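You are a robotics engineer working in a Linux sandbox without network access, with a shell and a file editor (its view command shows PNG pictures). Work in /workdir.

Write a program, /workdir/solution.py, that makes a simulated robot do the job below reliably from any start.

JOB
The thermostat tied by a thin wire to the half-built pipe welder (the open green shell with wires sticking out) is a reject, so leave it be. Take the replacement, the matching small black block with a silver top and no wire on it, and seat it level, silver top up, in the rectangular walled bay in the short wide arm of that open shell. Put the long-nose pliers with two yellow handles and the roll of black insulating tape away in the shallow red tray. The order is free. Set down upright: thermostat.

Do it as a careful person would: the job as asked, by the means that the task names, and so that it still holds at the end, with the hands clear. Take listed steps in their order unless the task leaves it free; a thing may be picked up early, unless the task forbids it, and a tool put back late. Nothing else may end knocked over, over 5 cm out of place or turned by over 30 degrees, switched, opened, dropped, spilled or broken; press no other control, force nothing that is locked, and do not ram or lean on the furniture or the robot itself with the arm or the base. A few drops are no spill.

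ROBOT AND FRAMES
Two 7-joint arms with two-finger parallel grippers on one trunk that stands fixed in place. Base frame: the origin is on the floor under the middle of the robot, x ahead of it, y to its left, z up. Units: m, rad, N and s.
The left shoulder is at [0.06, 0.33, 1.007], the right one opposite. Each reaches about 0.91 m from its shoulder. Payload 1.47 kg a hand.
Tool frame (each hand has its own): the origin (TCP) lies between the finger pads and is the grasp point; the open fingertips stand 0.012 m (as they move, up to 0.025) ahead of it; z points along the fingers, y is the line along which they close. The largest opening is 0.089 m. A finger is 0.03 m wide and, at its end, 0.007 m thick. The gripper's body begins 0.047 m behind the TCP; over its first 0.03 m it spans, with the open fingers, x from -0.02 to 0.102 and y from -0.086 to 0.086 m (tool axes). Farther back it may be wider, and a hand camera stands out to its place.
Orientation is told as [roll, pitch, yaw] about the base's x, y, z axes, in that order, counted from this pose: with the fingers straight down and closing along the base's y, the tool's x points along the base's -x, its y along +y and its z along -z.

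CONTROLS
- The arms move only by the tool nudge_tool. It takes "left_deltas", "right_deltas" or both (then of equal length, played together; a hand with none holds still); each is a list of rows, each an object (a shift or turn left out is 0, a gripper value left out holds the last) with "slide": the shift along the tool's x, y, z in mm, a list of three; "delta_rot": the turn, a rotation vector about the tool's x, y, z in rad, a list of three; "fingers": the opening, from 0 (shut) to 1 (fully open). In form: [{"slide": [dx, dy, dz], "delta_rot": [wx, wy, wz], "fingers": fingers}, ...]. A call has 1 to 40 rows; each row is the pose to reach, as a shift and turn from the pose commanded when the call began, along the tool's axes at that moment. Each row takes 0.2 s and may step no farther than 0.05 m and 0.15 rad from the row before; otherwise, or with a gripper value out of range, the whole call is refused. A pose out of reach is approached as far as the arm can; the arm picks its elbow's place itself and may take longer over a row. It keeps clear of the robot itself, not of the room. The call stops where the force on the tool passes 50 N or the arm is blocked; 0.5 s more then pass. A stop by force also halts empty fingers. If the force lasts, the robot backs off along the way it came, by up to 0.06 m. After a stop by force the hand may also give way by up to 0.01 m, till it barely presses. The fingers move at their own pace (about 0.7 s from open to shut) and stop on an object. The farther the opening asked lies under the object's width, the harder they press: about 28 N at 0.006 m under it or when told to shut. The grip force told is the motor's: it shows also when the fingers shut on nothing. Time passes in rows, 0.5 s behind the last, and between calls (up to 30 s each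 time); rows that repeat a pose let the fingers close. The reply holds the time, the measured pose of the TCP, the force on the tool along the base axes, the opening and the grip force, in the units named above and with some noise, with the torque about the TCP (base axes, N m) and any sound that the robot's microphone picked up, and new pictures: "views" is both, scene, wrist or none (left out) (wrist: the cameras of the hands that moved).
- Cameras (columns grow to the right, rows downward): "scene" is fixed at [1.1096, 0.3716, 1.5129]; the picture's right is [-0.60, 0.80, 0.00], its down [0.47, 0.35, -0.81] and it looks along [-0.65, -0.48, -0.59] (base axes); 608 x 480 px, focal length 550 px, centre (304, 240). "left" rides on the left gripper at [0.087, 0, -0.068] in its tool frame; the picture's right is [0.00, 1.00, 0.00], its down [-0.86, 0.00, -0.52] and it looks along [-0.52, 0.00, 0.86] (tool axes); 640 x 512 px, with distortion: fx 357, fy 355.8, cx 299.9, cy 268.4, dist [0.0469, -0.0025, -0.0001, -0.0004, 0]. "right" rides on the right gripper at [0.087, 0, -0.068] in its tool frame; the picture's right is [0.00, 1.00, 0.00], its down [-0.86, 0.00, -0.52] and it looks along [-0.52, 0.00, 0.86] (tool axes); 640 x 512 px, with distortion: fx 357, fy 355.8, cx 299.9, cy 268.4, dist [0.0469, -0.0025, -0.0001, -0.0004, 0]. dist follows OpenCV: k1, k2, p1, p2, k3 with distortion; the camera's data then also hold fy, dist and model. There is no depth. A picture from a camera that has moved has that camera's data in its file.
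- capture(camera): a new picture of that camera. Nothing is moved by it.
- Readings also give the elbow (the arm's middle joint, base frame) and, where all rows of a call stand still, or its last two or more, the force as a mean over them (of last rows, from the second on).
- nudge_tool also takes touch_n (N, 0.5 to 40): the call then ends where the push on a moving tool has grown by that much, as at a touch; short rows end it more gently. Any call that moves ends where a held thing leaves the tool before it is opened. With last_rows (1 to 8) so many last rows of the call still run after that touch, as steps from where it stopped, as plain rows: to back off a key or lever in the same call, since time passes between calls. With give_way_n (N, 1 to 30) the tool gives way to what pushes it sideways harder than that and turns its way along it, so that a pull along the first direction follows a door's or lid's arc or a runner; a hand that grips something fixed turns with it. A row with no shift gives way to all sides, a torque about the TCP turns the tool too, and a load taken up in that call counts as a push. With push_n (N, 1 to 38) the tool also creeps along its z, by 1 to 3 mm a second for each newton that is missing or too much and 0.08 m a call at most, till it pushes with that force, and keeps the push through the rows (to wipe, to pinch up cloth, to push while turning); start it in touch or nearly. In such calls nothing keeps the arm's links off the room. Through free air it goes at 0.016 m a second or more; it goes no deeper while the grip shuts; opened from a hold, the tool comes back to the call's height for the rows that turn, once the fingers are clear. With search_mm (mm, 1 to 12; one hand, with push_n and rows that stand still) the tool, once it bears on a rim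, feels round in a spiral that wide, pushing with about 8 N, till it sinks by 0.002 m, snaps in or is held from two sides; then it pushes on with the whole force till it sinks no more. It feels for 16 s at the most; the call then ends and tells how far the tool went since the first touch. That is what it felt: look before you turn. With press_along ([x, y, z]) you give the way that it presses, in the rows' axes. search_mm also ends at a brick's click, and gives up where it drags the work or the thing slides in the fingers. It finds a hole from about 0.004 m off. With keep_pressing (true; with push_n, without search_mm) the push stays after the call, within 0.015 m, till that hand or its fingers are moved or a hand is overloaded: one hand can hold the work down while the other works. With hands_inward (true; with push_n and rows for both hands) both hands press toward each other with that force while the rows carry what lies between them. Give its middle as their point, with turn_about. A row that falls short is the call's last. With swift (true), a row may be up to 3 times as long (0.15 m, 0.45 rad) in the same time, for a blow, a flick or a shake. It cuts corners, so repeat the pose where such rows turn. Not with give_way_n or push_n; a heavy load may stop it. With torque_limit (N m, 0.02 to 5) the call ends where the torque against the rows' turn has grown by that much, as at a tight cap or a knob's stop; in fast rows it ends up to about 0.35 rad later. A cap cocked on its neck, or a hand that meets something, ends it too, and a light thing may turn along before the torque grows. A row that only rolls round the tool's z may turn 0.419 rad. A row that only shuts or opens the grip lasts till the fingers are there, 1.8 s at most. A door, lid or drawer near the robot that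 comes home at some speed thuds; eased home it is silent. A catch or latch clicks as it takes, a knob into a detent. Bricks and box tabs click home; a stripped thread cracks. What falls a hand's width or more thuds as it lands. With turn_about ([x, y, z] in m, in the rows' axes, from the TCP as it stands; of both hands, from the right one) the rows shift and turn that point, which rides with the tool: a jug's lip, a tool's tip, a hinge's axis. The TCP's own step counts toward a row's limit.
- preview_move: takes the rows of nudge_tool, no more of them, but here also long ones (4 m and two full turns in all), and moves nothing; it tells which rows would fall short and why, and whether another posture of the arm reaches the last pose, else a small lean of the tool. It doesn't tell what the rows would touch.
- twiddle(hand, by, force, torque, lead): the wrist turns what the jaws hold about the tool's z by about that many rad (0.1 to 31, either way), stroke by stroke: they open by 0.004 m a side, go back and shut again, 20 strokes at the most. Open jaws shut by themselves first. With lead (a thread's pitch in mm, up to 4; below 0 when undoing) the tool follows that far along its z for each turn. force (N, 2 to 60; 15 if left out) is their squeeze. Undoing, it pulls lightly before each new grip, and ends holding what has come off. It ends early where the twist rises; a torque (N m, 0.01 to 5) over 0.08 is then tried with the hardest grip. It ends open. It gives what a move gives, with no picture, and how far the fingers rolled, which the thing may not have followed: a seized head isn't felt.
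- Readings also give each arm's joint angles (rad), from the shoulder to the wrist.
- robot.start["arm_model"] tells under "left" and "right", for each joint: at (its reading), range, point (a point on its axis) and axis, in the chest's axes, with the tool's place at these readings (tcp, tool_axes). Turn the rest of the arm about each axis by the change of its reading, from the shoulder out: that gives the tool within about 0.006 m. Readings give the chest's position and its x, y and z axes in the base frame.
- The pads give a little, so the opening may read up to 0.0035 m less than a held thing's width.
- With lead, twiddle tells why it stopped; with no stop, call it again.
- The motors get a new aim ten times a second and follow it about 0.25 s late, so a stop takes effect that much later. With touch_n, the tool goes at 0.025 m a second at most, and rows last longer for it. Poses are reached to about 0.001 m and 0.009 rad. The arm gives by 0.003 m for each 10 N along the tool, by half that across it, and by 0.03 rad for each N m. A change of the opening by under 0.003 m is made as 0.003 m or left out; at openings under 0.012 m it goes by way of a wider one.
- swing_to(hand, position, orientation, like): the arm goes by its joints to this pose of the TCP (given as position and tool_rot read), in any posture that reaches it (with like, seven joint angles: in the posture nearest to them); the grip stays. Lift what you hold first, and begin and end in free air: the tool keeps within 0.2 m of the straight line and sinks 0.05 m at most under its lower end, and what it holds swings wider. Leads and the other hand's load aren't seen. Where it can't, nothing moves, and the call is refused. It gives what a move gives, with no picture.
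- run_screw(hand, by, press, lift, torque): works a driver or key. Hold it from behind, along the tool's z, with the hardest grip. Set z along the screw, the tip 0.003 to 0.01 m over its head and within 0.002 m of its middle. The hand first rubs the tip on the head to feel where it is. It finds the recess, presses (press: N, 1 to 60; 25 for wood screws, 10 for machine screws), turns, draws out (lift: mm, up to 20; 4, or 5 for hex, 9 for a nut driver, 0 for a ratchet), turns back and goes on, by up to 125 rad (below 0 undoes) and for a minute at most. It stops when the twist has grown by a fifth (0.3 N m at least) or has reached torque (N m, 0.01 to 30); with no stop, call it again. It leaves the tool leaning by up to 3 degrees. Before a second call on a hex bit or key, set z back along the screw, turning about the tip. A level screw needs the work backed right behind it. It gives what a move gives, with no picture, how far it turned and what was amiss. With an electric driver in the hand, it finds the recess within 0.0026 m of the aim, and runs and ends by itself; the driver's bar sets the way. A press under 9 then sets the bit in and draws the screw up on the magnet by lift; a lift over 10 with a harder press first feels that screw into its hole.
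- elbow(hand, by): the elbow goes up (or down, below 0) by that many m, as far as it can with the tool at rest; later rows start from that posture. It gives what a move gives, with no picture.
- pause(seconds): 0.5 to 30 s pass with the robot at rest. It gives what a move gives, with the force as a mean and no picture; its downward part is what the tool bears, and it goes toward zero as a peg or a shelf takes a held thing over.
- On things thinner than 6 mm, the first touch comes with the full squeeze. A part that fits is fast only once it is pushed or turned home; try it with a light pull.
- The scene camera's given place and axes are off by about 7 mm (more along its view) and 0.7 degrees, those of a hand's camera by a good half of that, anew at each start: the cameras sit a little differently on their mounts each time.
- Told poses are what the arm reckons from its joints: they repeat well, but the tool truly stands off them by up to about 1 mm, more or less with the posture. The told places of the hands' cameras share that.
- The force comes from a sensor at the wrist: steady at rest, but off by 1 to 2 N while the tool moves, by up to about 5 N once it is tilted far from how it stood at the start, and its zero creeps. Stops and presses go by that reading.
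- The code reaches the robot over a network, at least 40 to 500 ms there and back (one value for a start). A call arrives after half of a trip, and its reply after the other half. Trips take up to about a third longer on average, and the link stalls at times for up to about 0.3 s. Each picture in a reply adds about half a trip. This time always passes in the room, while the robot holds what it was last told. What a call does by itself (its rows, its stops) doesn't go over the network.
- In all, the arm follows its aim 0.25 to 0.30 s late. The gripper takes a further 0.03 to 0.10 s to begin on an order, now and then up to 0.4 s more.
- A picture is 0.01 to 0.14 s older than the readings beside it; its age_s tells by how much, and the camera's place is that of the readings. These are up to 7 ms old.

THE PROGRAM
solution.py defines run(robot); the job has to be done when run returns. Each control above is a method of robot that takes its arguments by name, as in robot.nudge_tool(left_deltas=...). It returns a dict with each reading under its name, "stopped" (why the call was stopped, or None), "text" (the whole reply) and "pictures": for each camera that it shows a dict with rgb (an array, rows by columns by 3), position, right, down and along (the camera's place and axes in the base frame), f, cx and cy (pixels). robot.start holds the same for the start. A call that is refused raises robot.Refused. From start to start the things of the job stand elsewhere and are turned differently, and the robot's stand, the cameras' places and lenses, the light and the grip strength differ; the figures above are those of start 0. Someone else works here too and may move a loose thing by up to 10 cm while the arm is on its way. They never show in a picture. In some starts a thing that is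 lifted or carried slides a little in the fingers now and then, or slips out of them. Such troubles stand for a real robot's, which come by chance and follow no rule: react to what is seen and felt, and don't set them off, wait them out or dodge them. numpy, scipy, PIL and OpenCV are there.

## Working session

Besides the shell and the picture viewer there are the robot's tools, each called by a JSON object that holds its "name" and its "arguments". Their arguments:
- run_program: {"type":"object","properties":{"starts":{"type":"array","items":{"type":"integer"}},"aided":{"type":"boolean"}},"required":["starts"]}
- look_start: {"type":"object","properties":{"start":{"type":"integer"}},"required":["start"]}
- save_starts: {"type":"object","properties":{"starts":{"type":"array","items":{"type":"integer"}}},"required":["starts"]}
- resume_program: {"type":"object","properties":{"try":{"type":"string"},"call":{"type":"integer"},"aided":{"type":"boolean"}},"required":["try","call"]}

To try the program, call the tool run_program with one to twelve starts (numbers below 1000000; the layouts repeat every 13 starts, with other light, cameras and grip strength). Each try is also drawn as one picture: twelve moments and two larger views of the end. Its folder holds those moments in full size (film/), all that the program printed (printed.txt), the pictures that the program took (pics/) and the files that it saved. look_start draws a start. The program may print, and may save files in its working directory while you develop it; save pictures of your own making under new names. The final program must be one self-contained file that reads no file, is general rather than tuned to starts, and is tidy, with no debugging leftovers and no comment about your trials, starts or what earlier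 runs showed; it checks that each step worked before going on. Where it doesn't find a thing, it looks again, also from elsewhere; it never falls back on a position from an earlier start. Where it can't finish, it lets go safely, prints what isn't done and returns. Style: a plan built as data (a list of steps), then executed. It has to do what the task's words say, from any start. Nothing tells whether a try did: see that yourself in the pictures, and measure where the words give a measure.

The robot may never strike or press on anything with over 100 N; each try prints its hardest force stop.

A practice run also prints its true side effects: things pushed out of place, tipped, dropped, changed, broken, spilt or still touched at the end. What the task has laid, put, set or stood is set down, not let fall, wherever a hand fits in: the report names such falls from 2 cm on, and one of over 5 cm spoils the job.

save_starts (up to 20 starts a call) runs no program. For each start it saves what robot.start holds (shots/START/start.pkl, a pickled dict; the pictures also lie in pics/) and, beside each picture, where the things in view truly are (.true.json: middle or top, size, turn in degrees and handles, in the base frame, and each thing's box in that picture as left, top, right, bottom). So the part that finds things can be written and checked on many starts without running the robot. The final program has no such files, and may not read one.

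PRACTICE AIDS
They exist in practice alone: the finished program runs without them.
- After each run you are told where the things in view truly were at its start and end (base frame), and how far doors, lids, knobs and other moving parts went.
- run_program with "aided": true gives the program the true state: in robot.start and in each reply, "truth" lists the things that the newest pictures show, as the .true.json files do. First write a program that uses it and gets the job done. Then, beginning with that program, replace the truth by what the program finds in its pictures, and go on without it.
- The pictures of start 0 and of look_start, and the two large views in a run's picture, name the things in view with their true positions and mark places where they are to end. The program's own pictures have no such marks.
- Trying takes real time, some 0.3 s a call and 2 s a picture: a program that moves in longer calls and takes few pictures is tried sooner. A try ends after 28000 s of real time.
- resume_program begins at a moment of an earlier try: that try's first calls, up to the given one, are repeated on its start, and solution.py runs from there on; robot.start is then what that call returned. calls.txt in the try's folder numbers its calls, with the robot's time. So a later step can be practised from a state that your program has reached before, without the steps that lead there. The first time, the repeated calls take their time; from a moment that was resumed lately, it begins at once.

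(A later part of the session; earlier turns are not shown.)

View /workdir/view/g0.png

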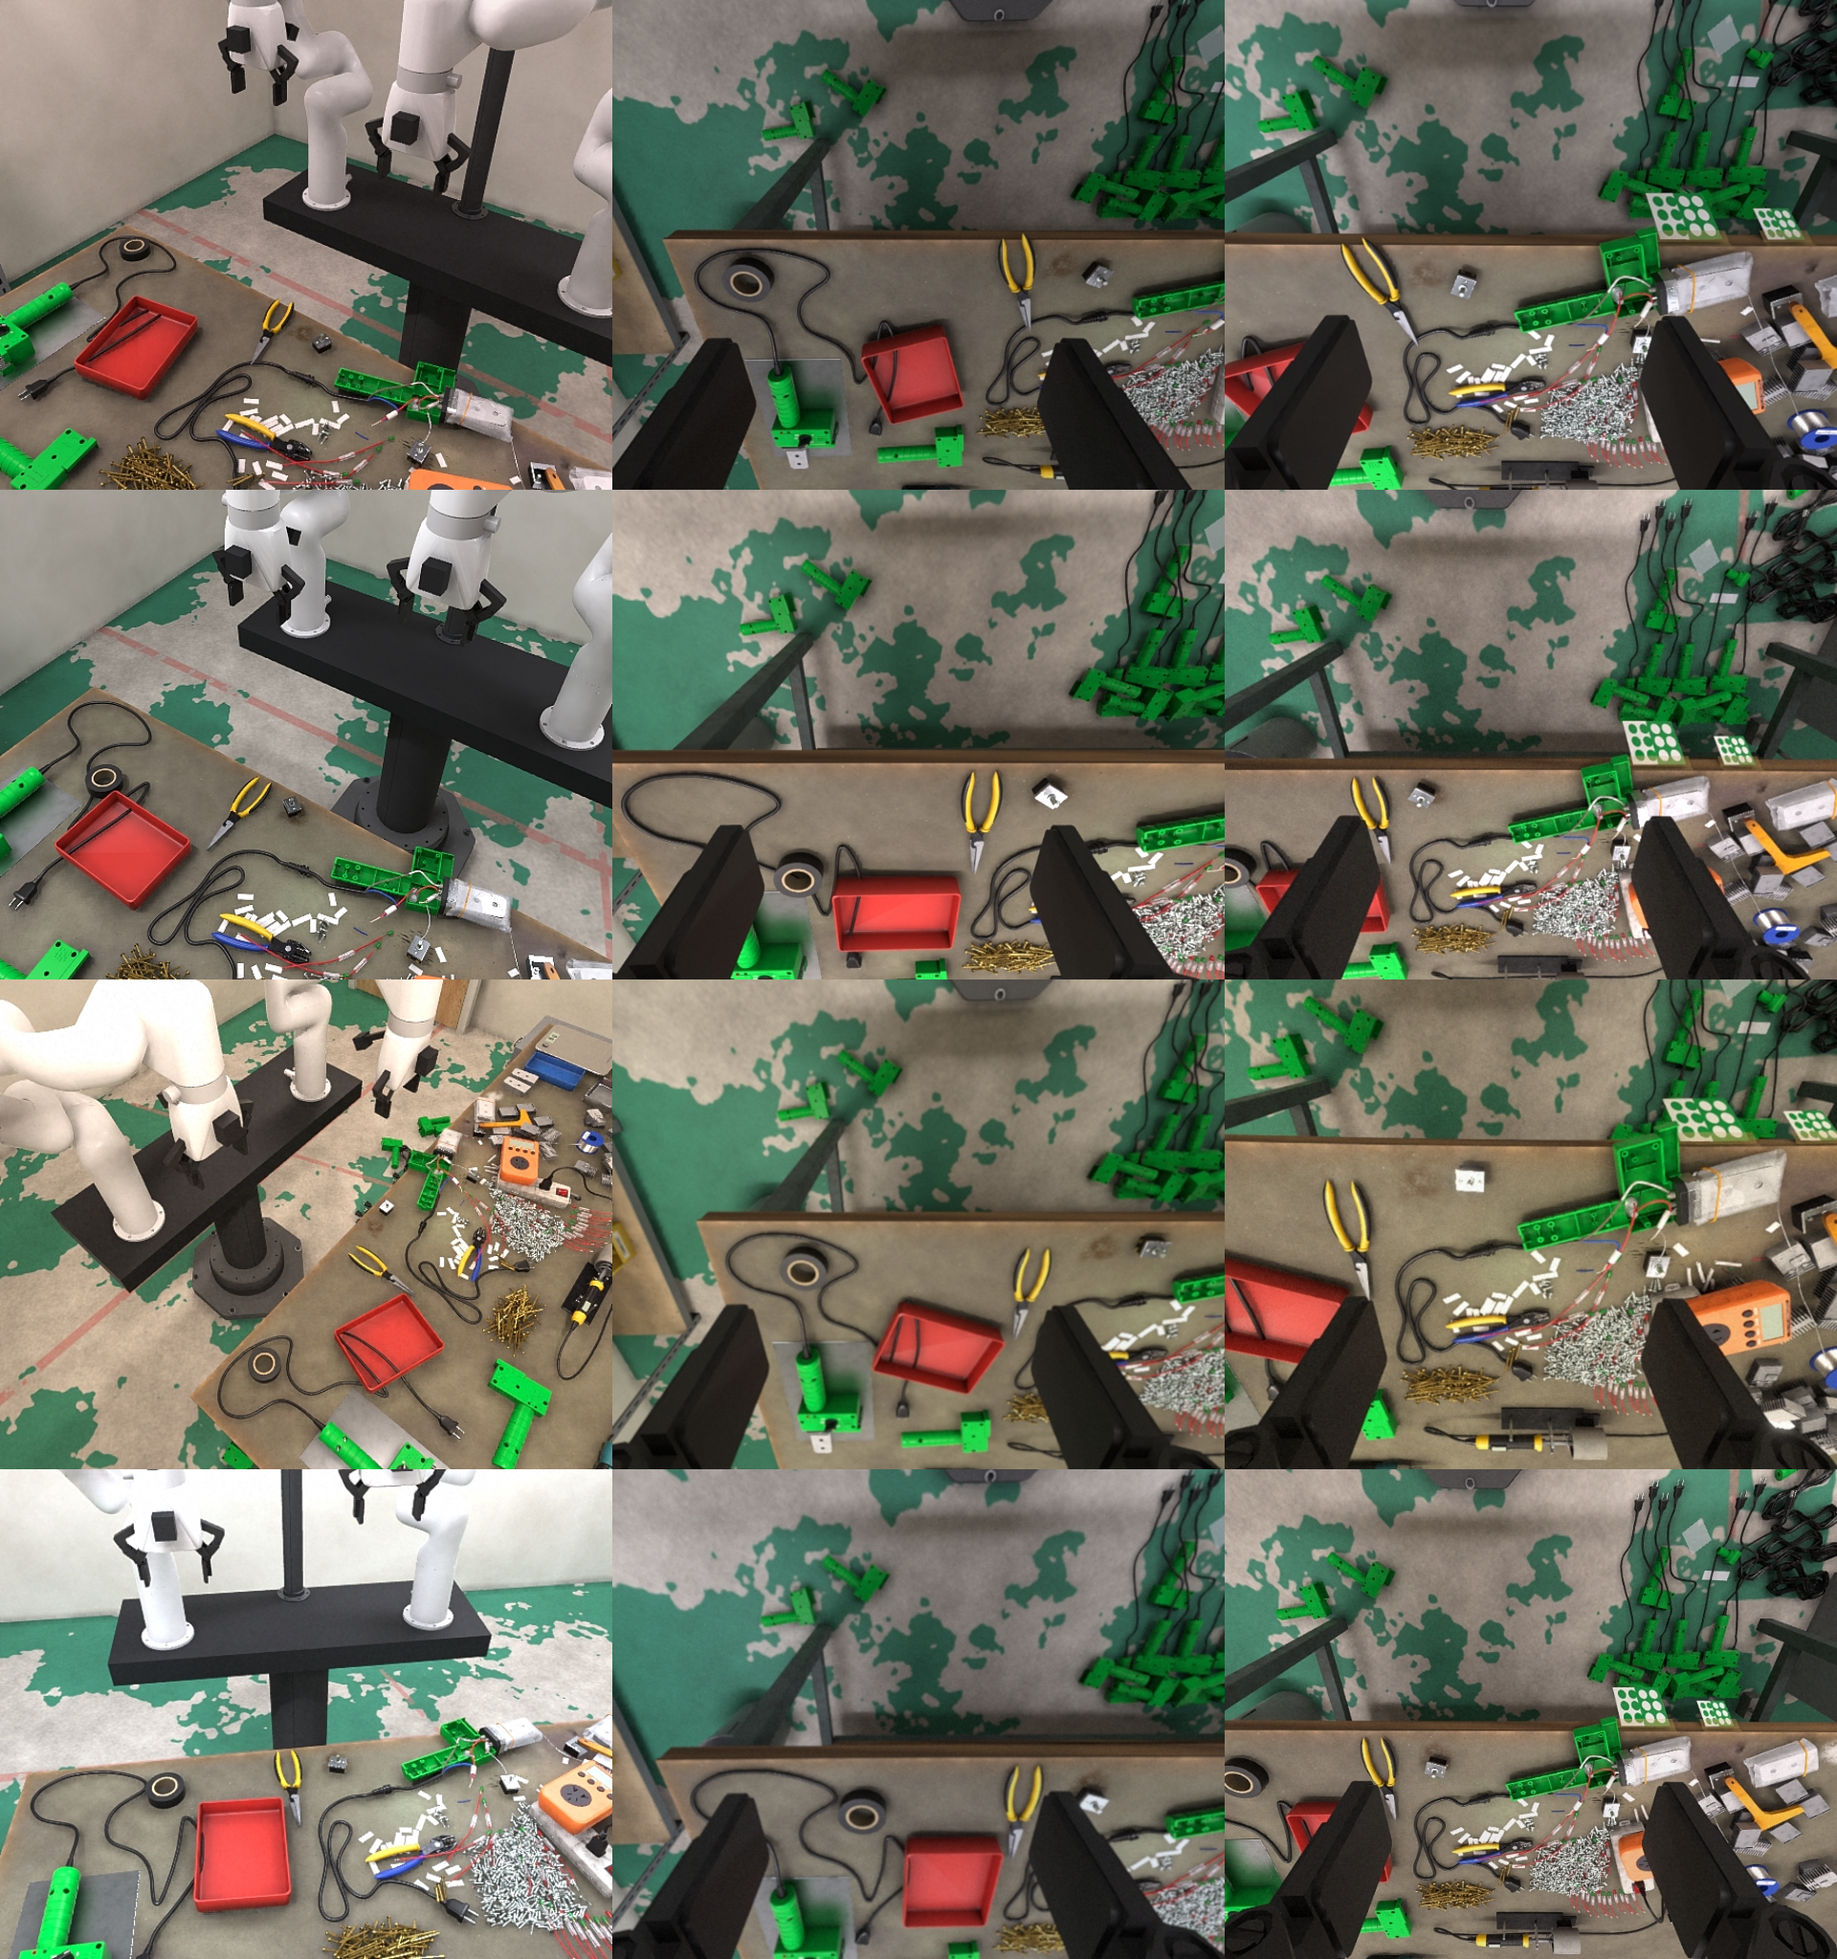

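View /workdir/view/g2.png

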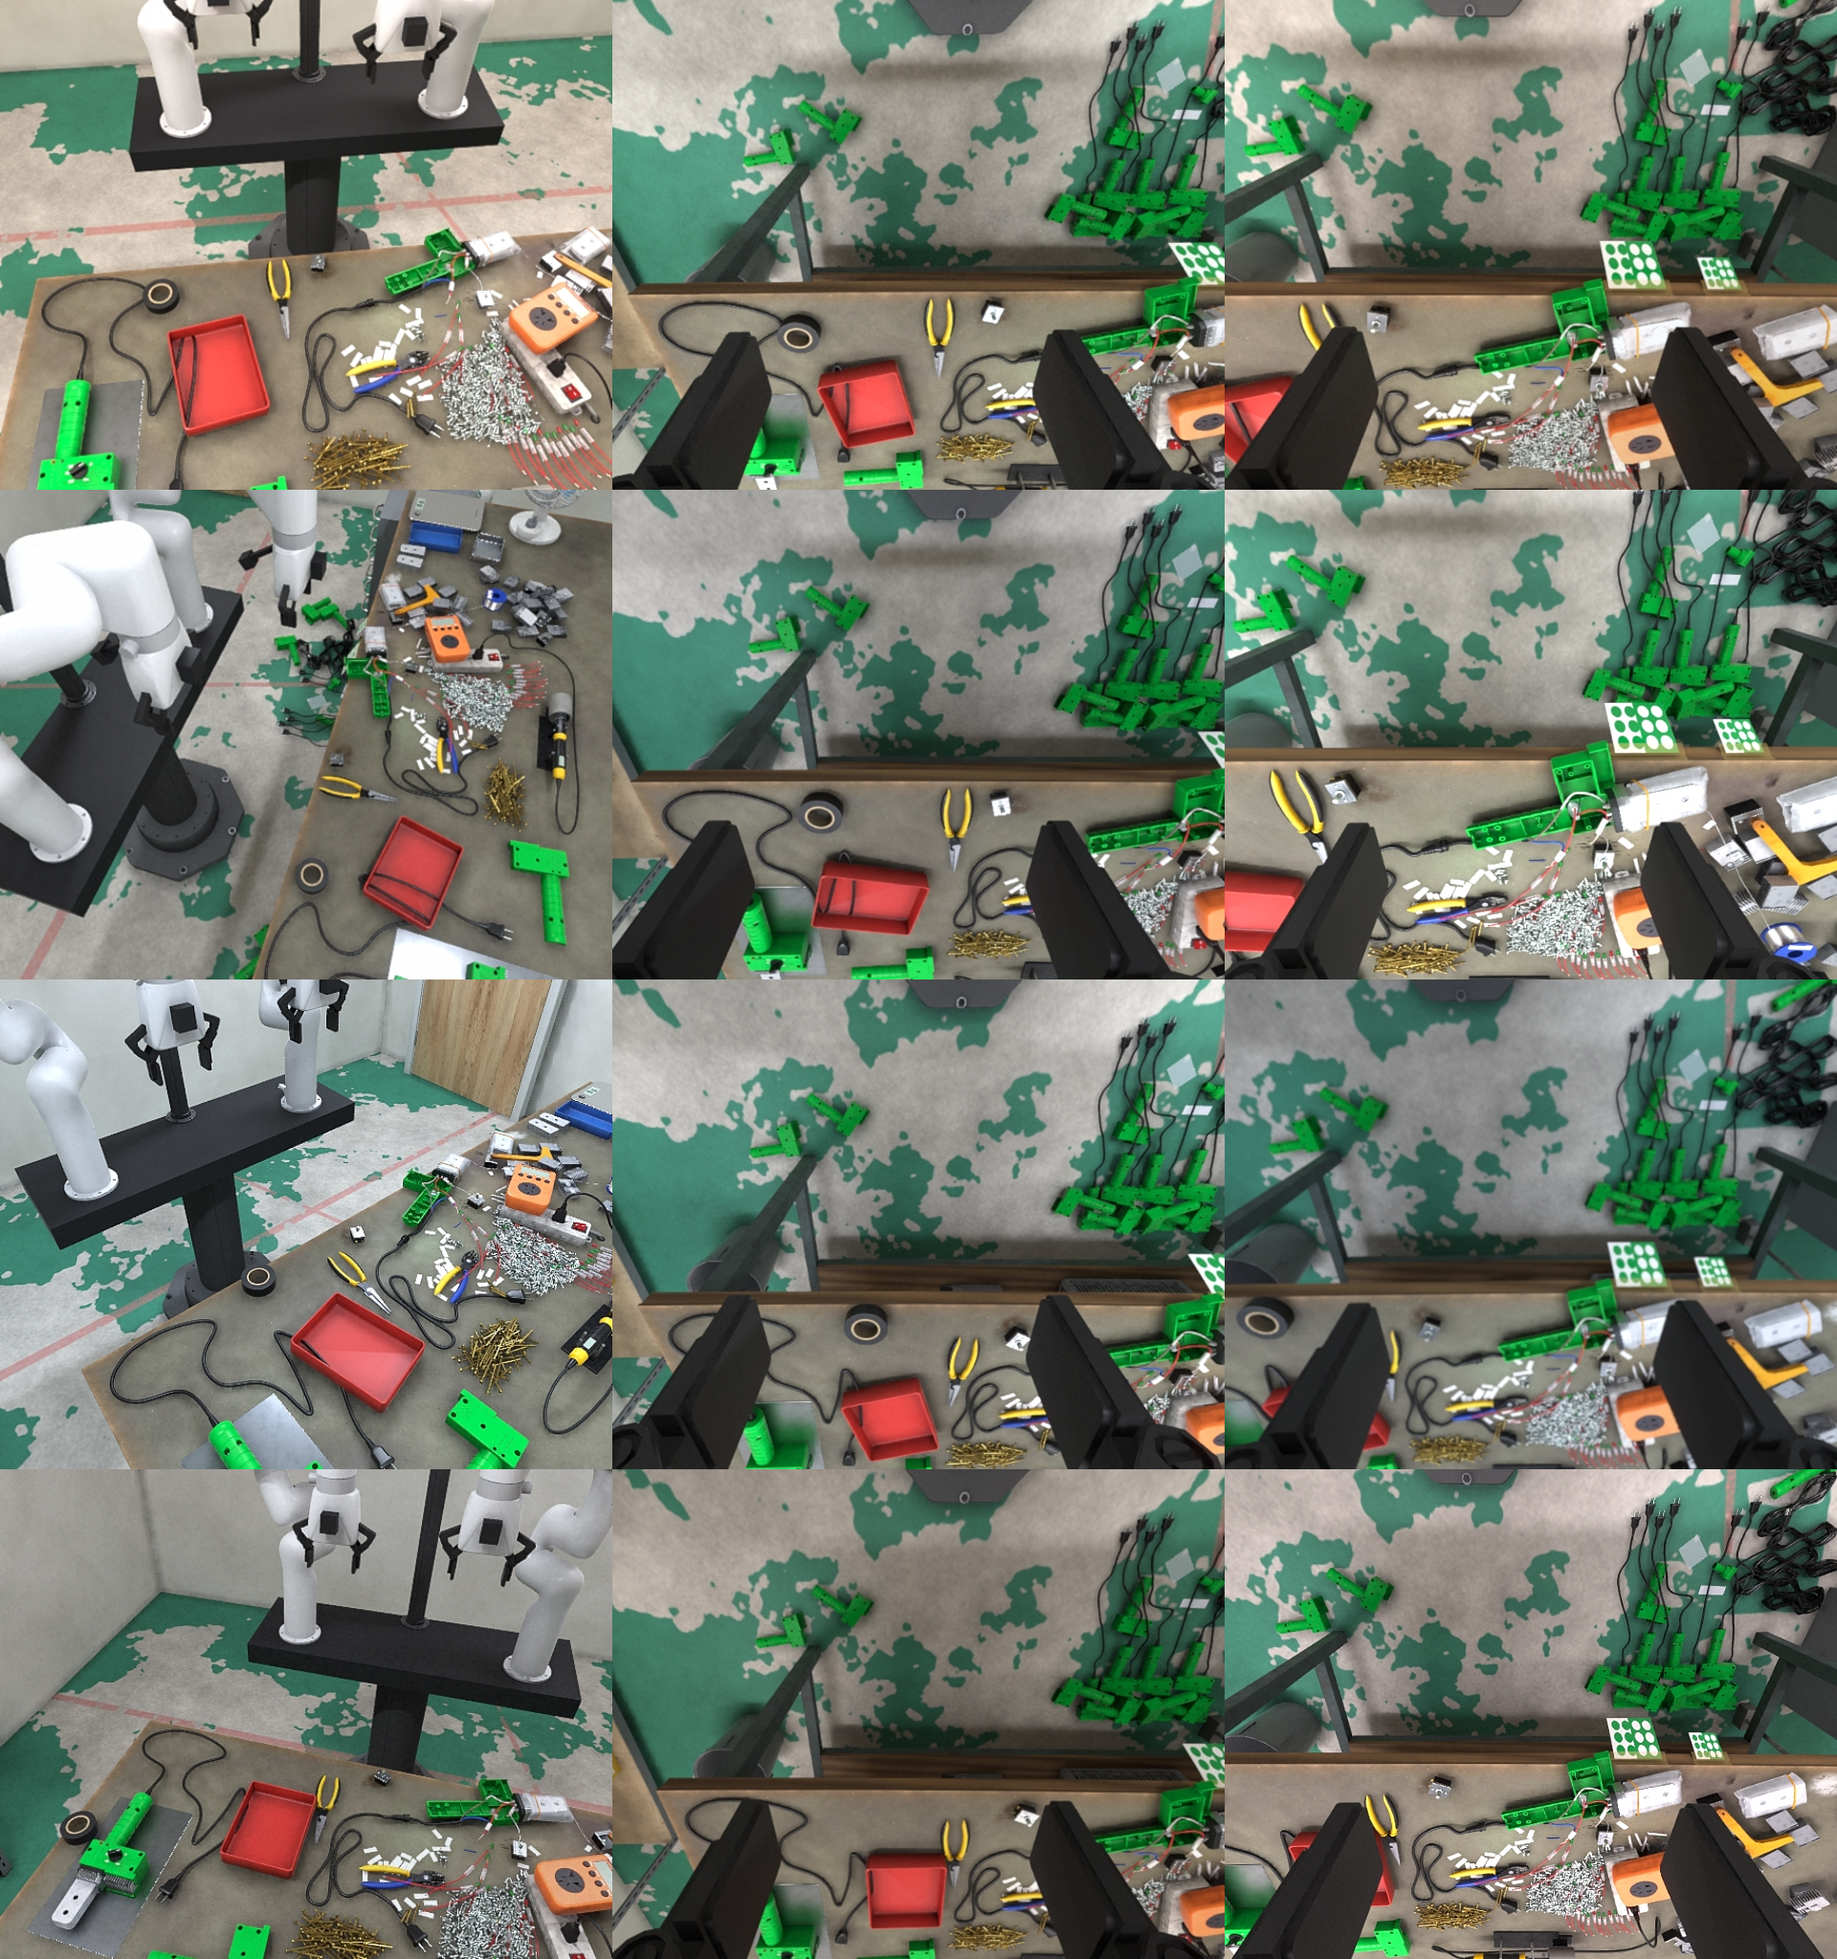

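```bash
cd /workdir; cat > tools/motion.py <<'E'
import numpy as np
from scipy.spatial.transform import Rotation as Rot
R0 = np.diag([-1.0, 1.0, -1.0])
def rot_of(rpy): return Rot.from_euler('xyz', rpy).as_matrix() @ R0
def rpy_of(R): return Rot.from_matrix(R @ R0.T).as_euler('xyz')
class Arm:
    def __init__(s, robot, side):
        s.robot, s.side = robot, side; s.take(robot.start); s.grip=1.0
    def take(s, r):
        s.r=r
        s.p=np.array(r[s.side+'_position']); s.R=rot_of(r[s.side+'_tool_rot'])
    def rows(s,p,R,step=0.04,turn=0.13,grip=None):
        d=s.R.T@(np.array(p)-s.p); w=Rot.from_matrix(s.R.T@R).as_rotvec()
        n=int(max(1,np.ceil(np.linalg.norm(d)/step),np.ceil(np.linalg.norm(w)/turn)))
        rows=[{'slide':(d*1000*k/n).tolist(),'delta_rot':(w*k/n).tolist()} for k in range(1,n+1)]
        if grip is not None: rows[0]['fingers']=grip
        return rows
    def go(s,p,R=None,step=0.04,grip=None,**kw):
        R=s.R if R is None else R
        r=s.robot.nudge_tool(**{s.side+'_deltas':s.rows(p,R,step,grip=grip)},**kw)
        s.take(r); 
        print(s.side,'t',r['time'],'go',np.round(p,4),'->',s.p,np.round(rpy_of(s.R),3),'stop',r['stopped'],'F',r[s.side+'_wrist_force'],'w',r[s.side+'_gripper_width'],r[s.side+'_gripper_force'],'q',r[s.side+'_joint angles'])
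        return r
def tool_R(yaw,pitch=0.0,roll=0.0):
    return rot_of([roll,pitch,yaw])
E
cat > solution.py <<'E'
import sys; sys.path.insert(0,'/workdir/tools')
import numpy as np
exec(open('/workdir/tools/motion.py').read())
def run(robot):
    T={t['name']:t for t in robot.start['truth']}
    L=Arm(robot,'left'); Rr=Arm(robot,'right')
    bay=np.array(T['thermostat bay of the half-built welder']['top'])
    th=np.array(T['spare thermostat']['centre'])
    def look(A,target,dist,yaw,pitch):
        R=tool_R(yaw,pitch)
        cam=np.array([0.087,0,-0.068]); 
        ray=np.array([-0.30,0,0.954])
        p=target-R@(cam+ray*dist)
        return A.go(p,R,views='wrist')
    Rr.go([0.35,-0.40,1.13])
    y=np.radians(17)
    r=look(L,bay,0.22,y,0.3)
    print(r['text']); print([k for k in r])
    look(L,bay,0.16,y,0.3)
    look(L,bay,0.16,y,0.0)
    look(L,bay,0.17,y,-0.4)
    look(L,bay,0.17,y+1.57,0.0)
    look(L,bay,0.17,y+1.57,-0.4)
    look(L,bay,0.17,y,0.0)
    look(L,bay,0.17,y-1.57,0.0)
    look(L,bay,0.17,y-1.57,-0.4)
    look(L,bay,0.2,y-3.14,0.0)
    look(L,bay,0.17,y-3.14,-0.2)
    look(L,bay,0.22,y-1.57,0.0)
    look(L,th,0.2,np.radians(-22),0.3)
    look(L,th,0.14,np.radians(-22),0.3)
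    look(L,th,0.14,np.radians(-22),-0.5)
    look(L,th,0.14,np.radians(-112),-0.5)
    look(L,th,0.2,0,0)
    pv=robot.preview_move(right_deltas=[{'slide':[-550,-100,300]}])
    print(pv)
E
```

```text
(no output)
```

{"name": "run_program", "arguments": {"starts": [0], "aided": true}}

```text
start 0: the program ran to its end; ended at 47 s after 19 calls; force stops 0; side effects: none; picture: runs/002_start0/film.png
truly, at the start (base frame, m): spare thermostat middle [0.547, -0.009, 0.815], turned 158.0 degrees; thermostat bay of the half-built welder top [0.532, 0.179, 0.802], turned -73.0 degrees; long-nose pliers middle [0.569, -0.096, 0.805], turned -162.0 degrees; thermostat tray middle [0.74, -0.25, 0.822], turned -75.0 degrees; insulating tape middle [0.558, -0.48, 0.809], turned -174.0 degrees; cord brown core middle [0.561, 0.157, 0.822]; black lamp link middle [0.555, 0.181, 0.813]; short red lamp lead middle [0.564, 0.197, 0.826]; short lead sleeve middle [0.569, 0.205, 0.829], turned -23.0 degrees; half-built pipe welder middle [0.539, 0.172, 0.82], turned -73.0 degrees; long red lamp lead middle [0.602, 0.166, 0.825]; cord blue core middle [0.609, 0.148, 0.822]; cord grommet middle [0.616, 0.056, 0.808], turned -76.0 degrees; rubber band middle [0.541, 0.245, 0.822]; long-nose pliers moving arm middle [0.549, -0.125, 0.805], turned to 0.0 degrees (shut 0.0, open -14.0); splice sleeve middle [0.618, 0.163, 0.826], turned -23.0 degrees
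truly, at the end (base frame, m): spare thermostat middle [0.547, -0.009, 0.815], turned 158.0 degrees; thermostat bay of the half-built welder top [0.532, 0.179, 0.802], turned -73.0 degrees; long-nose pliers middle [0.569, -0.096, 0.805], turned -162.0 degrees; thermostat tray middle [0.74, -0.25, 0.822], turned -75.0 degrees; insulating tape middle [0.558, -0.48, 0.809], turned -174.0 degrees; cord grommet middle [0.616, 0.056, 0.808], turned -76.0 degrees; wide sleeve middle [0.637, 0.078, 0.801], turned -137.0 degrees; long-nose pliers moving arm middle [0.549, -0.125, 0.805], turned to 0.0 degrees (shut 0.0, open -14.0); wide sleeve middle [0.649, 0.099, 0.801], turned -14.0 degrees; wide sleeve middle [0.7, 0.029, 0.801], turned -103.0 degrees; wide sleeve middle [0.689, 0.057, 0.801], turned -33.0 degrees; wide sleeve middle [0.706, -0.034, 0.801], turned -60.0 degrees; wide sleeve middle [0.668, 0.088, 0.801], turned -76.0 degrees; case screw middle [0.674, 0.091, 0.803], turned 75.0 degrees; case screw middle [0.68, 0.089, 0.802], turned 81.0 degrees; wide sleeve middle [0.688, 0.076, 0.801], turned -150.0 degrees
truly, parts that move: long-nose pliers moving arm turns from 0 (shut) to -14 (open) degrees: 0 at the start, 0 to 0 on the way, 0 at the end
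fall short': 'row 1 (row 1: joint 7 at its end (1 is at the shoulder); short by 0.18 m and 0.0 rad; no clear posture reaches the last pose from here)', 'truth': [{'name': 'spare thermostat', 'centre': [0.547, -0.009, 0.815], 'size': [0.031, 0.023, 0.03], 'yaw': 158.0, 'tilt': 0, 'foot_top_z': [0.8, 0.83]}, {'name': 'thermostat bay of the half-built welder', 'top': [0.532, 0.179, 0.802], 'size': [0.037, 0.026], 'yaw': -73.0}, {'name': 'long-nose pliers', 'centre': [0.569, -0.096, 0.805], 'size': [0.168, 0.034, 0.012], 'yaw': -162.0, 'tilt': 0, 'foot_top_z': [0.799, 0.812]}, {'name': 'thermostat tray', 'centre': [0.74, -0.25, 0.822], 'size': [0.13, 0.17, 0.03], 'yaw': -75.0, 'tilt': 5, 'foot_top_z': [0.8, 0.843]}, {'name': 'insulating tape', 'centre': [0.558, -0.48, 0.809], 'size': [0.062, 0.062, 0.019], 'yaw': -174.0, 'tilt': 0, 'foot_top_z': [0.8, 0.819]}, {'name': 'cord grommet', 'centre': [0.616, 0.056, 0.808], 'size': [0.127, 0.02, 0.023], 'yaw': -76.0, 'tilt': 7, 'foot_top_z': [0.79, 0.827]}, {'name': 'wide sleeve', 'centre': [0.637, 0.078, 0.801], 'size': [0.02, 0.008, 0.002], 'yaw': -137.0, 'tilt': 0, 'foot_top_z': [0.8, 0.802]}, {'name': 'long-nose pliers moving arm', 'centre': [0.549, -0.125, 0.805], 'moves': 'turns', 'axis': [-0.01, 0.0, 1.0], 'pivot': [0.596, -0.096, 0.801], 'now': 0.0, 'shut_open': [0.0, -14.0]}, {'name': 'wide sleeve', 'centre': [0.649, 0.099, 0.801], 'size': [0.02, 0.008, 0.002], 'yaw': -14.0, 'tilt': 0, 'foot_top_z': [0.8, 0.802]}, {'name': 'wide sleeve', 'centre': [0.7, 0.029, 0.801], 'size': [0.018, 0.008, 0.002], 'yaw': -103.0, 'tilt': 0, 'foot_top_z': [0.8, 0.802]}, {'name': 'wide sleeve', 'centre': [0.689, 0.057, 0.801], 'size': [0.029, 0.008, 0.002], 'yaw': -33.0, 'tilt': 0, 'foot_top_z': [0.8, 0.802]}, {'name': 'wide sleeve', 'centre':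 [0.706, -0.034, 0.801], 'size': [0.023, 0.008, 0.002], 'yaw': -60.0, 'tilt': 0, 'foot_top_z': [0.8, 0.802]}, {'name': 'wide sleeve', 'centre': [0.668, 0.088, 0.801], 'size': [0.031, 0.008, 0.002], 'yaw': -76.0, 'tilt': 0, 'foot_top_z': [0.8, 0.802]}, {'name': 'case screw', 'centre': [0.674, 0.091, 0.803], 'size': [0.007, 0.007, 0.014], 'yaw': 75.0, 'tilt': 72, 'foot_top_z': [0.798, 0.809]}, {'name': 'case screw', 'centre': [0.68, 0.089, 0.802], 'size': [0.007, 0.007, 0.014], 'yaw': 81.0, 'tilt': 80, 'foot_top_z': [0.798, 0.807]}, {'name': 'wide sleeve', 'centre': [0.688, 0.076, 0.801], 'size': [0.019, 0.008, 0.002], 'yaw': -150.0, 'tilt': 0, 'foot_top_z': [0.8, 0.802]}], 'pictures': {}}
```

```bash
cd /workdir; ls runs/002_start0 runs/002_start0/pics | head -80; cut -c1-330 runs/002_start0/printed.txt | head -70; cat runs/002_start0/calls.txt | cut -c1-200 | head -5
```

```text
runs/002_start0:
calls.txt
film
film.png
pics
printed.txt
solution.py

runs/002_start0/pics:
000_left.json
000_left.png
000_right.json
000_right.png
000_scene.json
000_scene.png
002_left.json
002_left.png
003_left.json
003_left.png
005_left.json
005_left.png
006_left.json
006_left.png
007_left.json
007_left.png
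009_left.json
009_left.png
010_left.json
010_left.png
012_left.json
012_left.png
013_left.json
013_left.png
015_left.json
015_left.png
016_left.json
016_left.png
017_left.json
017_left.png
018_left.json
018_left.png
020_left.json
020_left.png
021_left.json
021_left.png
022_left.json
022_left.png
024_left.json
024_left.png
right t 1.6 go [ 0.35 -0.4   1.13] -> [ 0.3497 -0.4     1.1301] [ 0.002 -0.002  0.   ] stop None F [0.1, 0.2, -0.1] w 0.0888 0.0 q [1.185, -1.014, -0.684, 2.032, -0.609, 1.93, -2.606]
left t 5.0 go [0.5913 0.1971 0.9313] -> [0.591  0.1961 0.9322] [-0.002  0.298  0.297] stop None F [0.3, -0.1, -0.2] w 0.0888 0.0 q [0.265, 0.515, -0.105, 1.419, 0.185, 1.482, -2.721]
time: 5.0
left_position: [0.591, 0.1961, 0.9322]
left_tool_rot: [-0.002, 0.298, 0.297]
left_wrist_force: [0.3, -0.1, -0.2]
left_wrist_torque: [0.0, 0.05, -0.02]
left_gripper_width: 0.0888
left_gripper_force: 0.0
left_joint angles: [0.265, 0.515, -0.105, 1.419, 0.185, 1.482, -2.721]
left_elbow: [0.2451, 0.2859, 1.2359]
right_position: [0.3499, -0.3999, 1.1303]
right_tool_rot: [0.0, 0.0, 0.0]
right_wrist_force: [-0.2, 0.0, 0.0]
right_wrist_torque: [0.0, -0.03, 0.0]
right_gripper_width: 0.0888
right_gripper_force: 0.0
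right_joint angles: [1.185, -1.012, -0.684, 2.032, -0.611, 1.932, -2.606]
right_elbow: [0.005, -0.5531, 1.1973]
left joints allow a turn about the tool's z of: [0.349, -6.109]
chest position: [0.0003, -0.0001, 1.0071]
chest axes: [[1.0, 0.0, 0.0], [0.0, 1.0, 0.0], [0.0, 0.0, 1.0]]
['stopped', 'text', 'time', 'left_position', 'left_tool_rot', 'left_wrist_force', 'left_wrist_torque', 'left_gripper_width', 'left_gripper_force', 'left_joint angles', 'left_elbow', 'right_position', 'right_tool_rot', 'right_wrist_force', 'right_wrist_torque', 'right_gripper_width', 'right_gripper_force', 'right_joint angles', '
left t 6.7 go [0.5916 0.1972 0.8713] -> [0.5915 0.1977 0.8709] [0.002 0.305 0.297] stop None F [-0.2, 0.1, -0.5] w 0.0888 0.0 q [0.255, 0.572, -0.089, 1.504, 0.188, 1.346, -2.74]
left t 8.4 go [0.5693 0.1904 0.8866] -> [0.5694 0.191  0.8861] [ 0.    -0.002  0.298] stop None F [0.0, -0.1, -0.2] w 0.0888 0.1 q [0.374, 0.278, -0.115, 1.932, 0.038, 0.932, -2.602]
left t 11.2 go [0.5286 0.178  0.9028] -> [0.5291 0.1785 0.9034] [ 0.    -0.403  0.29 ] stop None F [-0.1, 0.3, -0.1] w 0.0888 0.1 q [0.499, -0.01, -0.129, 2.358, -0.504, 0.525, -2.077]
left t 14.9 go [0.5215 0.2134 0.8962] -> [0.5213 0.2133 0.8955] [ 0.002 -0.002  1.869] stop None F [-0.3, 0.1, -0.3] w 0.0888 0.0 q [0.419, 0.108, -0.176, 2.129, 0.024, 0.908, -1.042]
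left t 17.7 go [0.533  0.1756 0.9028] -> [0.5321 0.1752 0.9031] [-0.002 -0.396  1.868] stop None F [-0.3, 0.0, 0.4] w 0.0888 0.0 q [0.637, 0.363, -0.22, 1.761, -0.227, 1.297, -0.761]
left t 21.5 go [0.5664 0.1895 0.8962] -> [0.5669 0.1899 0.8964] [0.    0.002 0.295] stop None F [-0.1, -0.6, -0.1] w 0.0888 0.1 q [0.284, 0.258, -0.016, 1.925, 0.007, 0.958, -2.583]
left t 25.8 go [0.5426 0.1446 0.8962] -> [0.5447 0.1496 0.8947] [ 0.002  0.004 -1.072] stop None F [-0.2, 0.1, 0.2] w 0.0888 0.1 q [-0.71, 1.555, 1.901, 1.85, -1.463, 1.888, -3.056]
left t 27.9 go [0.531  0.1824 0.9028] -> [0.5449 0.152  0.8947] [-0.005 -0.014 -1.08 ] stop None F [0.1, 0.0, -0.1] w 0.0888 0.0 q [-0.663, 1.724, 2.025, 1.862, -1.592, 2.033, -3.065]
left t 29.3 go [0.5062 0.1711 0.9248] -> [0.5448 0.1519 0.8947] [-0.005 -0.014 -1.082] stop None F [0.2, 0.2, 0.0] w 0.0888 0.0 q [-0.663, 1.724, 2.025, 1.862, -1.592, 2.033, -3.065]
left t 30.6 go [0.5162 0.1741 0.9015] -> [0.5448 0.1519 0.8947] [-0.006 -0.014 -1.08 ] stop None F [0.1, 0.1, -0.1] w 0.0888 0.0 q [-0.663, 1.724, 2.025, 1.862, -1.592, 2.033, -3.065]
left t 32.0 go [0.5382 0.1589 0.9439] -> [0.5448 0.1519 0.8947] [-0.006 -0.014 -1.082] stop None F [0.4, 0.3, -0.2] w 0.0888 0.0 q [-0.663, 1.724, 2.025, 1.862, -1.592, 2.033, -3.065]
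left t 35.3 go [ 0.6046 -0.0323  0.9243] -> [ 0.5966 -0.0085  0.9216] [-0.01   0.258 -0.471] stop None F [-0.1, -0.3, 0.2] w 0.0888 0.0 q [0.34, 1.346, 1.833, 0.405, -1.627, 2.122, -2.819]
left t 37.4 go [ 0.6048 -0.0324  0.8643] -> [ 0.5973 -0.0109  0.9123] [-0.014  0.264 -0.454] stop None F [-0.2, -0.4, 0.3] w 0.0888 0.1 q [0.375, 1.354, 1.829, 0.347, -1.642, 2.11, -2.827]
left t 39.9 go [ 0.5545 -0.012   0.8941] -> [ 0.5543 -0.0114  0.8947] [ 0.002 -0.501 -0.386] stop None F [-0.1, 0.0, -0.2] w 0.0888 0.0 q [-0.517, 1.634, 1.827, 2.023, -1.962, 1.593, -2.086]
left t 42.7 go [ 0.544  -0.0165  0.8941] -> [ 0.5508 -0.0135  0.893 ] [ 0.    -0.496 -1.22 ] stop None F [0.4, 0.2, -0.4] w 0.0888 0.0 q [-0.646, 1.557, 1.73, 1.932, -1.538, 1.22, -3.067]
left t 46.0 go [ 0.574  -0.009   0.9378] -> [ 0.5727 -0.0086  0.938 ] [-0.003  0.     0.002] stop None F [0.1, -0.5, -0.3] w 0.0888 0.0 q [-0.22, 1.216, 1.635, 1.337, -1.237, 1.709, -1.986]
{'stopped': None, 'text': 'right hand would fall short: row 1 (row 1: joint 7 at its end (1 is at the shoulder); short by 0.18 m and 0.0 rad; no clear posture reaches the last pose from here)', 'right hand would fall short': 'row 1 (row 1: joint 7 at its end (1 is at the shoulder); short by 0.18 m and 0.0 rad; no clear posture r
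1 1.6 s nudge_tool
2 5.0 s nudge_tool
3 6.7 s nudge_tool
4 8.4 s nudge_tool
5 11.2 s nudge_tool
```

```bash
cd /workdir; cat > tools/mont.py <<'E'
import cv2,sys,numpy as np
def mont(ims,cols,out,labels=None):
    h=max(i.shape[0] for i in ims); w=max(i.shape[1] for i in ims)
    rows=(len(ims)+cols-1)//cols
    M=np.zeros((rows*h,cols*w,3),np.uint8)
    for k,i in enumerate(ims):
        if i.ndim==2: i=cv2.cvtColor(i,cv2.COLOR_GRAY2BGR)
        i=np.ascontiguousarray(i).copy()
        if labels: cv2.putText(i,str(labels[k]),(3,14),0,0.45,(0,255,255),1)
        M[k//cols*h:k//cols*h+i.shape[0],k%cols*w:k%cols*w+i.shape[1]]=i
    cv2.imwrite(out,M)
if __name__=='__main__':
    out=sys.argv[1]; cols=int(sys.argv[2]); sc=float(sys.argv[3]); fs=sys.argv[4:]
    mont([cv2.resize(cv2.imread(f),None,fx=sc,fy=sc,interpolation=cv2.INTER_AREA if sc<1 else cv2.INTER_CUBIC) for f in fs],cols,out,[f.split('/')[-1] for f in fs])
E
cat > tools/cam.py <<'E'
import cv2,json,numpy as np
def load(path):
    d=json.load(open(path[:-4]+'.json')); d={k:(np.array(v) if isinstance(v,list) else v) for k,v in d.items()}
    d['rgb']=cv2.imread(path)[:,:,::-1].copy(); return d
def proj(p,X):
    X=np.asarray(X,float); D=X-p['position']
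    z=D@p['along']; x=D@p['right']/z; y=D@p['down']/z
    if 'dist' in p:
        k1,k2,p1,p2,k3=p['dist']; r=x*x+y*y; g=1+r*(k1+r*(k2+r*k3))
        x,y=x*g+2*p1*x*y+p2*(r+2*x*x),y*g+p1*(r+2*y*y)+2*p2*x*y
    return np.stack([p['f']*x+p['cx'],p.get('fy',p['f'])*y+p['cy']],-1)
def crop(p,X,half=110,sc=3):
    u,v=proj(p,X); M=np.array([[sc,0,-(u-half)*sc],[0,sc,-(v-half)*sc]],float)
    return cv2.warpAffine(p['rgb'][:,:,::-1],M,(2*half*sc,2*half*sc),flags=cv2.INTER_CUBIC)
def ortho(p,c,yaw,z,half=(0.06,0.06),res=0.0002):
    a=np.arange(-half[0],half[0],res); b=np.arange(-half[1],half[1],res)
    A,B=np.meshgrid(a,b,indexing='ij'); cs,sn=np.cos(yaw),np.sin(yaw)
    X=np.stack([c[0]+A*cs-B*sn,c[1]+A*sn+B*cs,np.full(A.shape,z)],-1)
    uv=proj(p,X).astype(np.float32)
    return cv2.remap(p['rgb'][:,:,::-1],uv[...,0],uv[...,1],cv2.INTER_CUBIC)
E
python3 - <<'E'
import sys; sys.path.insert(0,'tools')
from cam import *; from mont import mont
ids=['003','005','006','007','009','012']
mont([crop(load(f'runs/002_start0/pics/{i}_left.png'),[0.532,0.179,0.812],100,3) for i in ids],3,'view/a.png',ids)
ids=['018','020','021','022']
mont([crop(load(f'runs/002_start0/pics/{i}_left.png'),[0.547,-0.009,0.815],65,4) for i in ids],4,'view/b.png',ids)
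E
```

```text
(no output)
```

View /workdir/view/a.png

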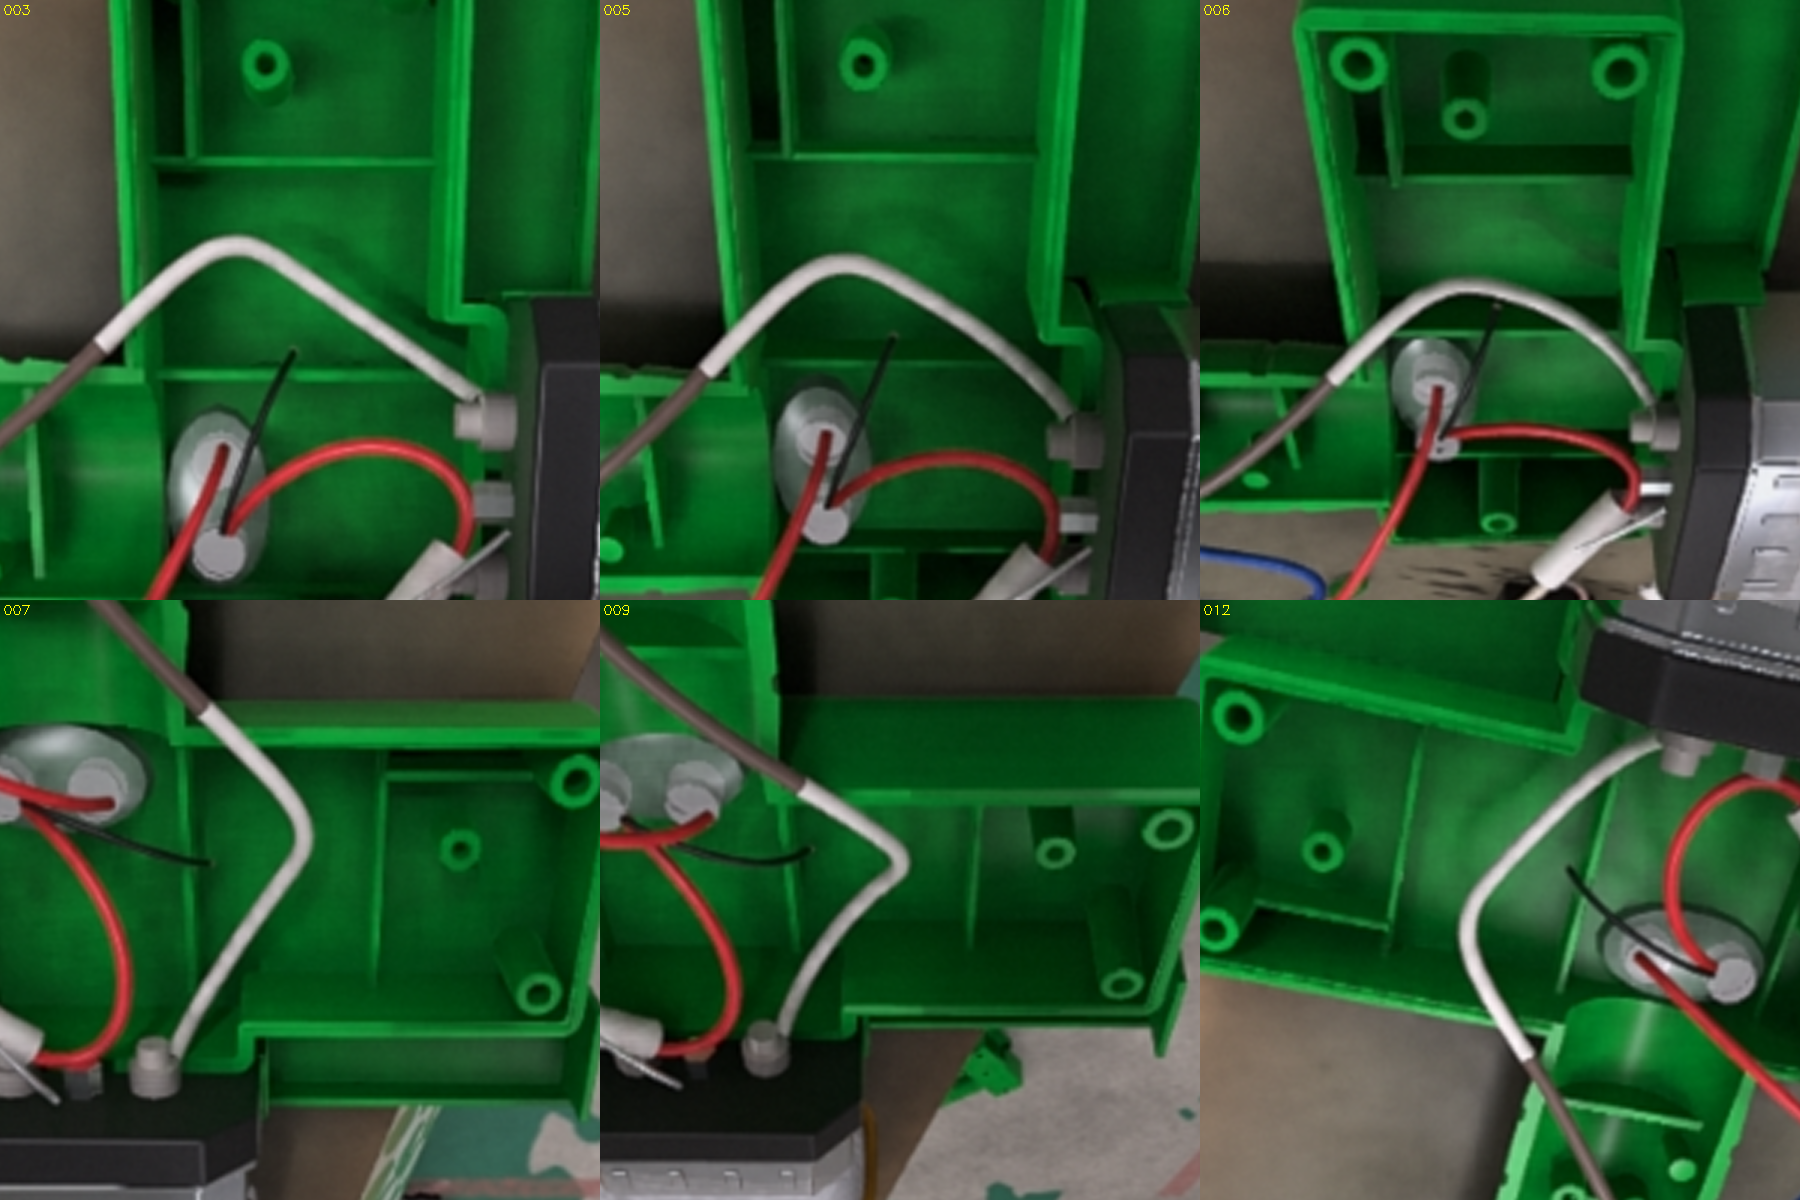

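View /workdir/view/b.png

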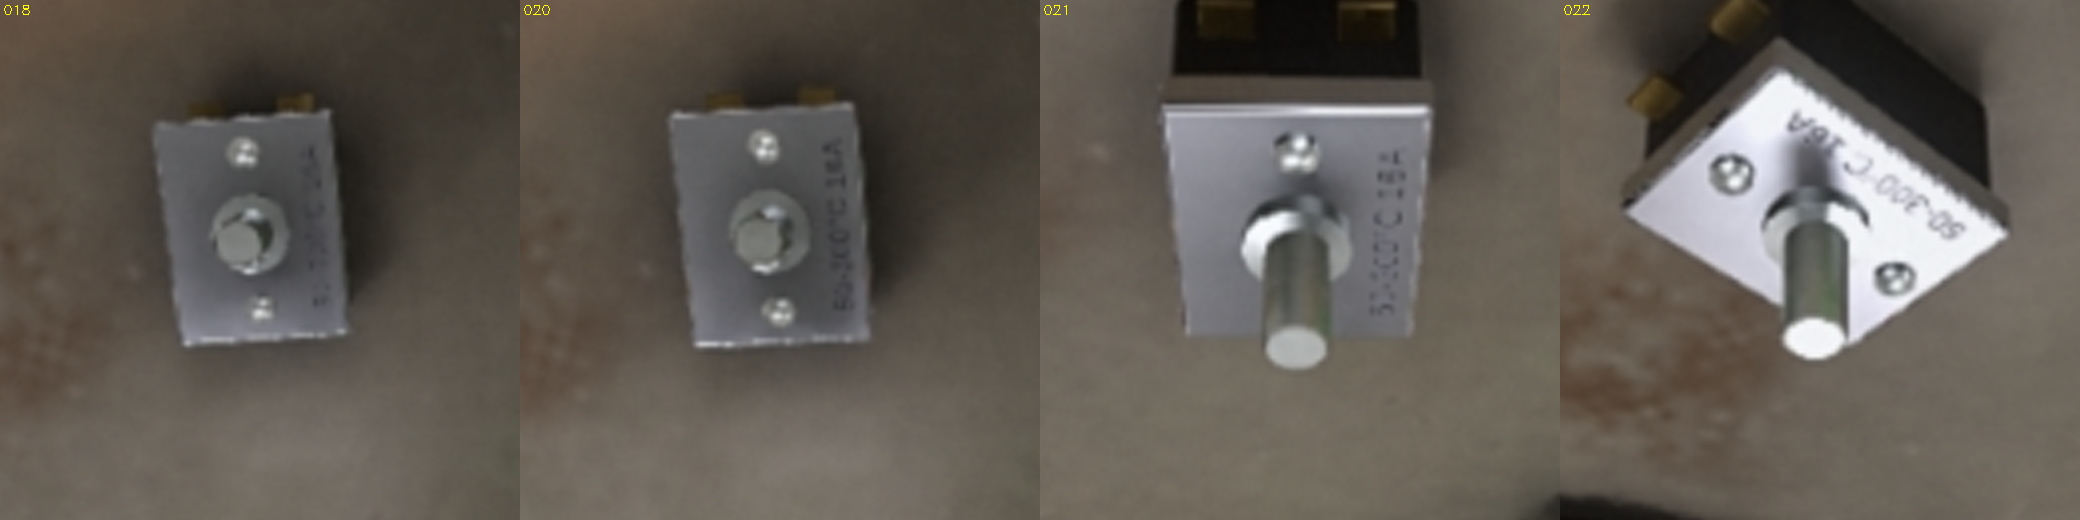

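```bash
cd /workdir; python3 - <<'E'
import sys; sys.path.insert(0,'tools')
from cam import *; from mont import mont
ids=['002','003','005','006','007','009','012']
def grid(im,half,res):
    im=im.copy()
    for k in range(-6,7):
        r=int(round((k*0.01+half[0])/res)); c=int(round((k*0.01+half[1])/res))
        cv2.line(im,(0,r),(8,r),(0,255,255),1); cv2.line(im,(c,0),(c,8),(0,255,255),1)
        cv2.putText(im,str(k*10),(10,r+4),0,0.35,(0,255,255),1); cv2.putText(im,str(k*10),(c-8,20),0,0.35,(0,255,255),1)
    r0,c0=int(half[0]/res),int(half[1]/res)
    cv2.rectangle(im,(c0-int(.0185/res),r0-int(.013/res)),(c0+int(.0185/res),r0+int(.013/res)),(255,0,255),1)
    return im
half=(0.06,0.045);res=0.0002
mont([grid(ortho(load(f'runs/002_start0/pics/{i}_left.png'),[0.532,0.179],np.radians(17),0.822,half,res),half,res) for i in ['002','005','006','009']],4,'view/a.png',['002','005','006','009'])
E
```

```text
(no output)
```

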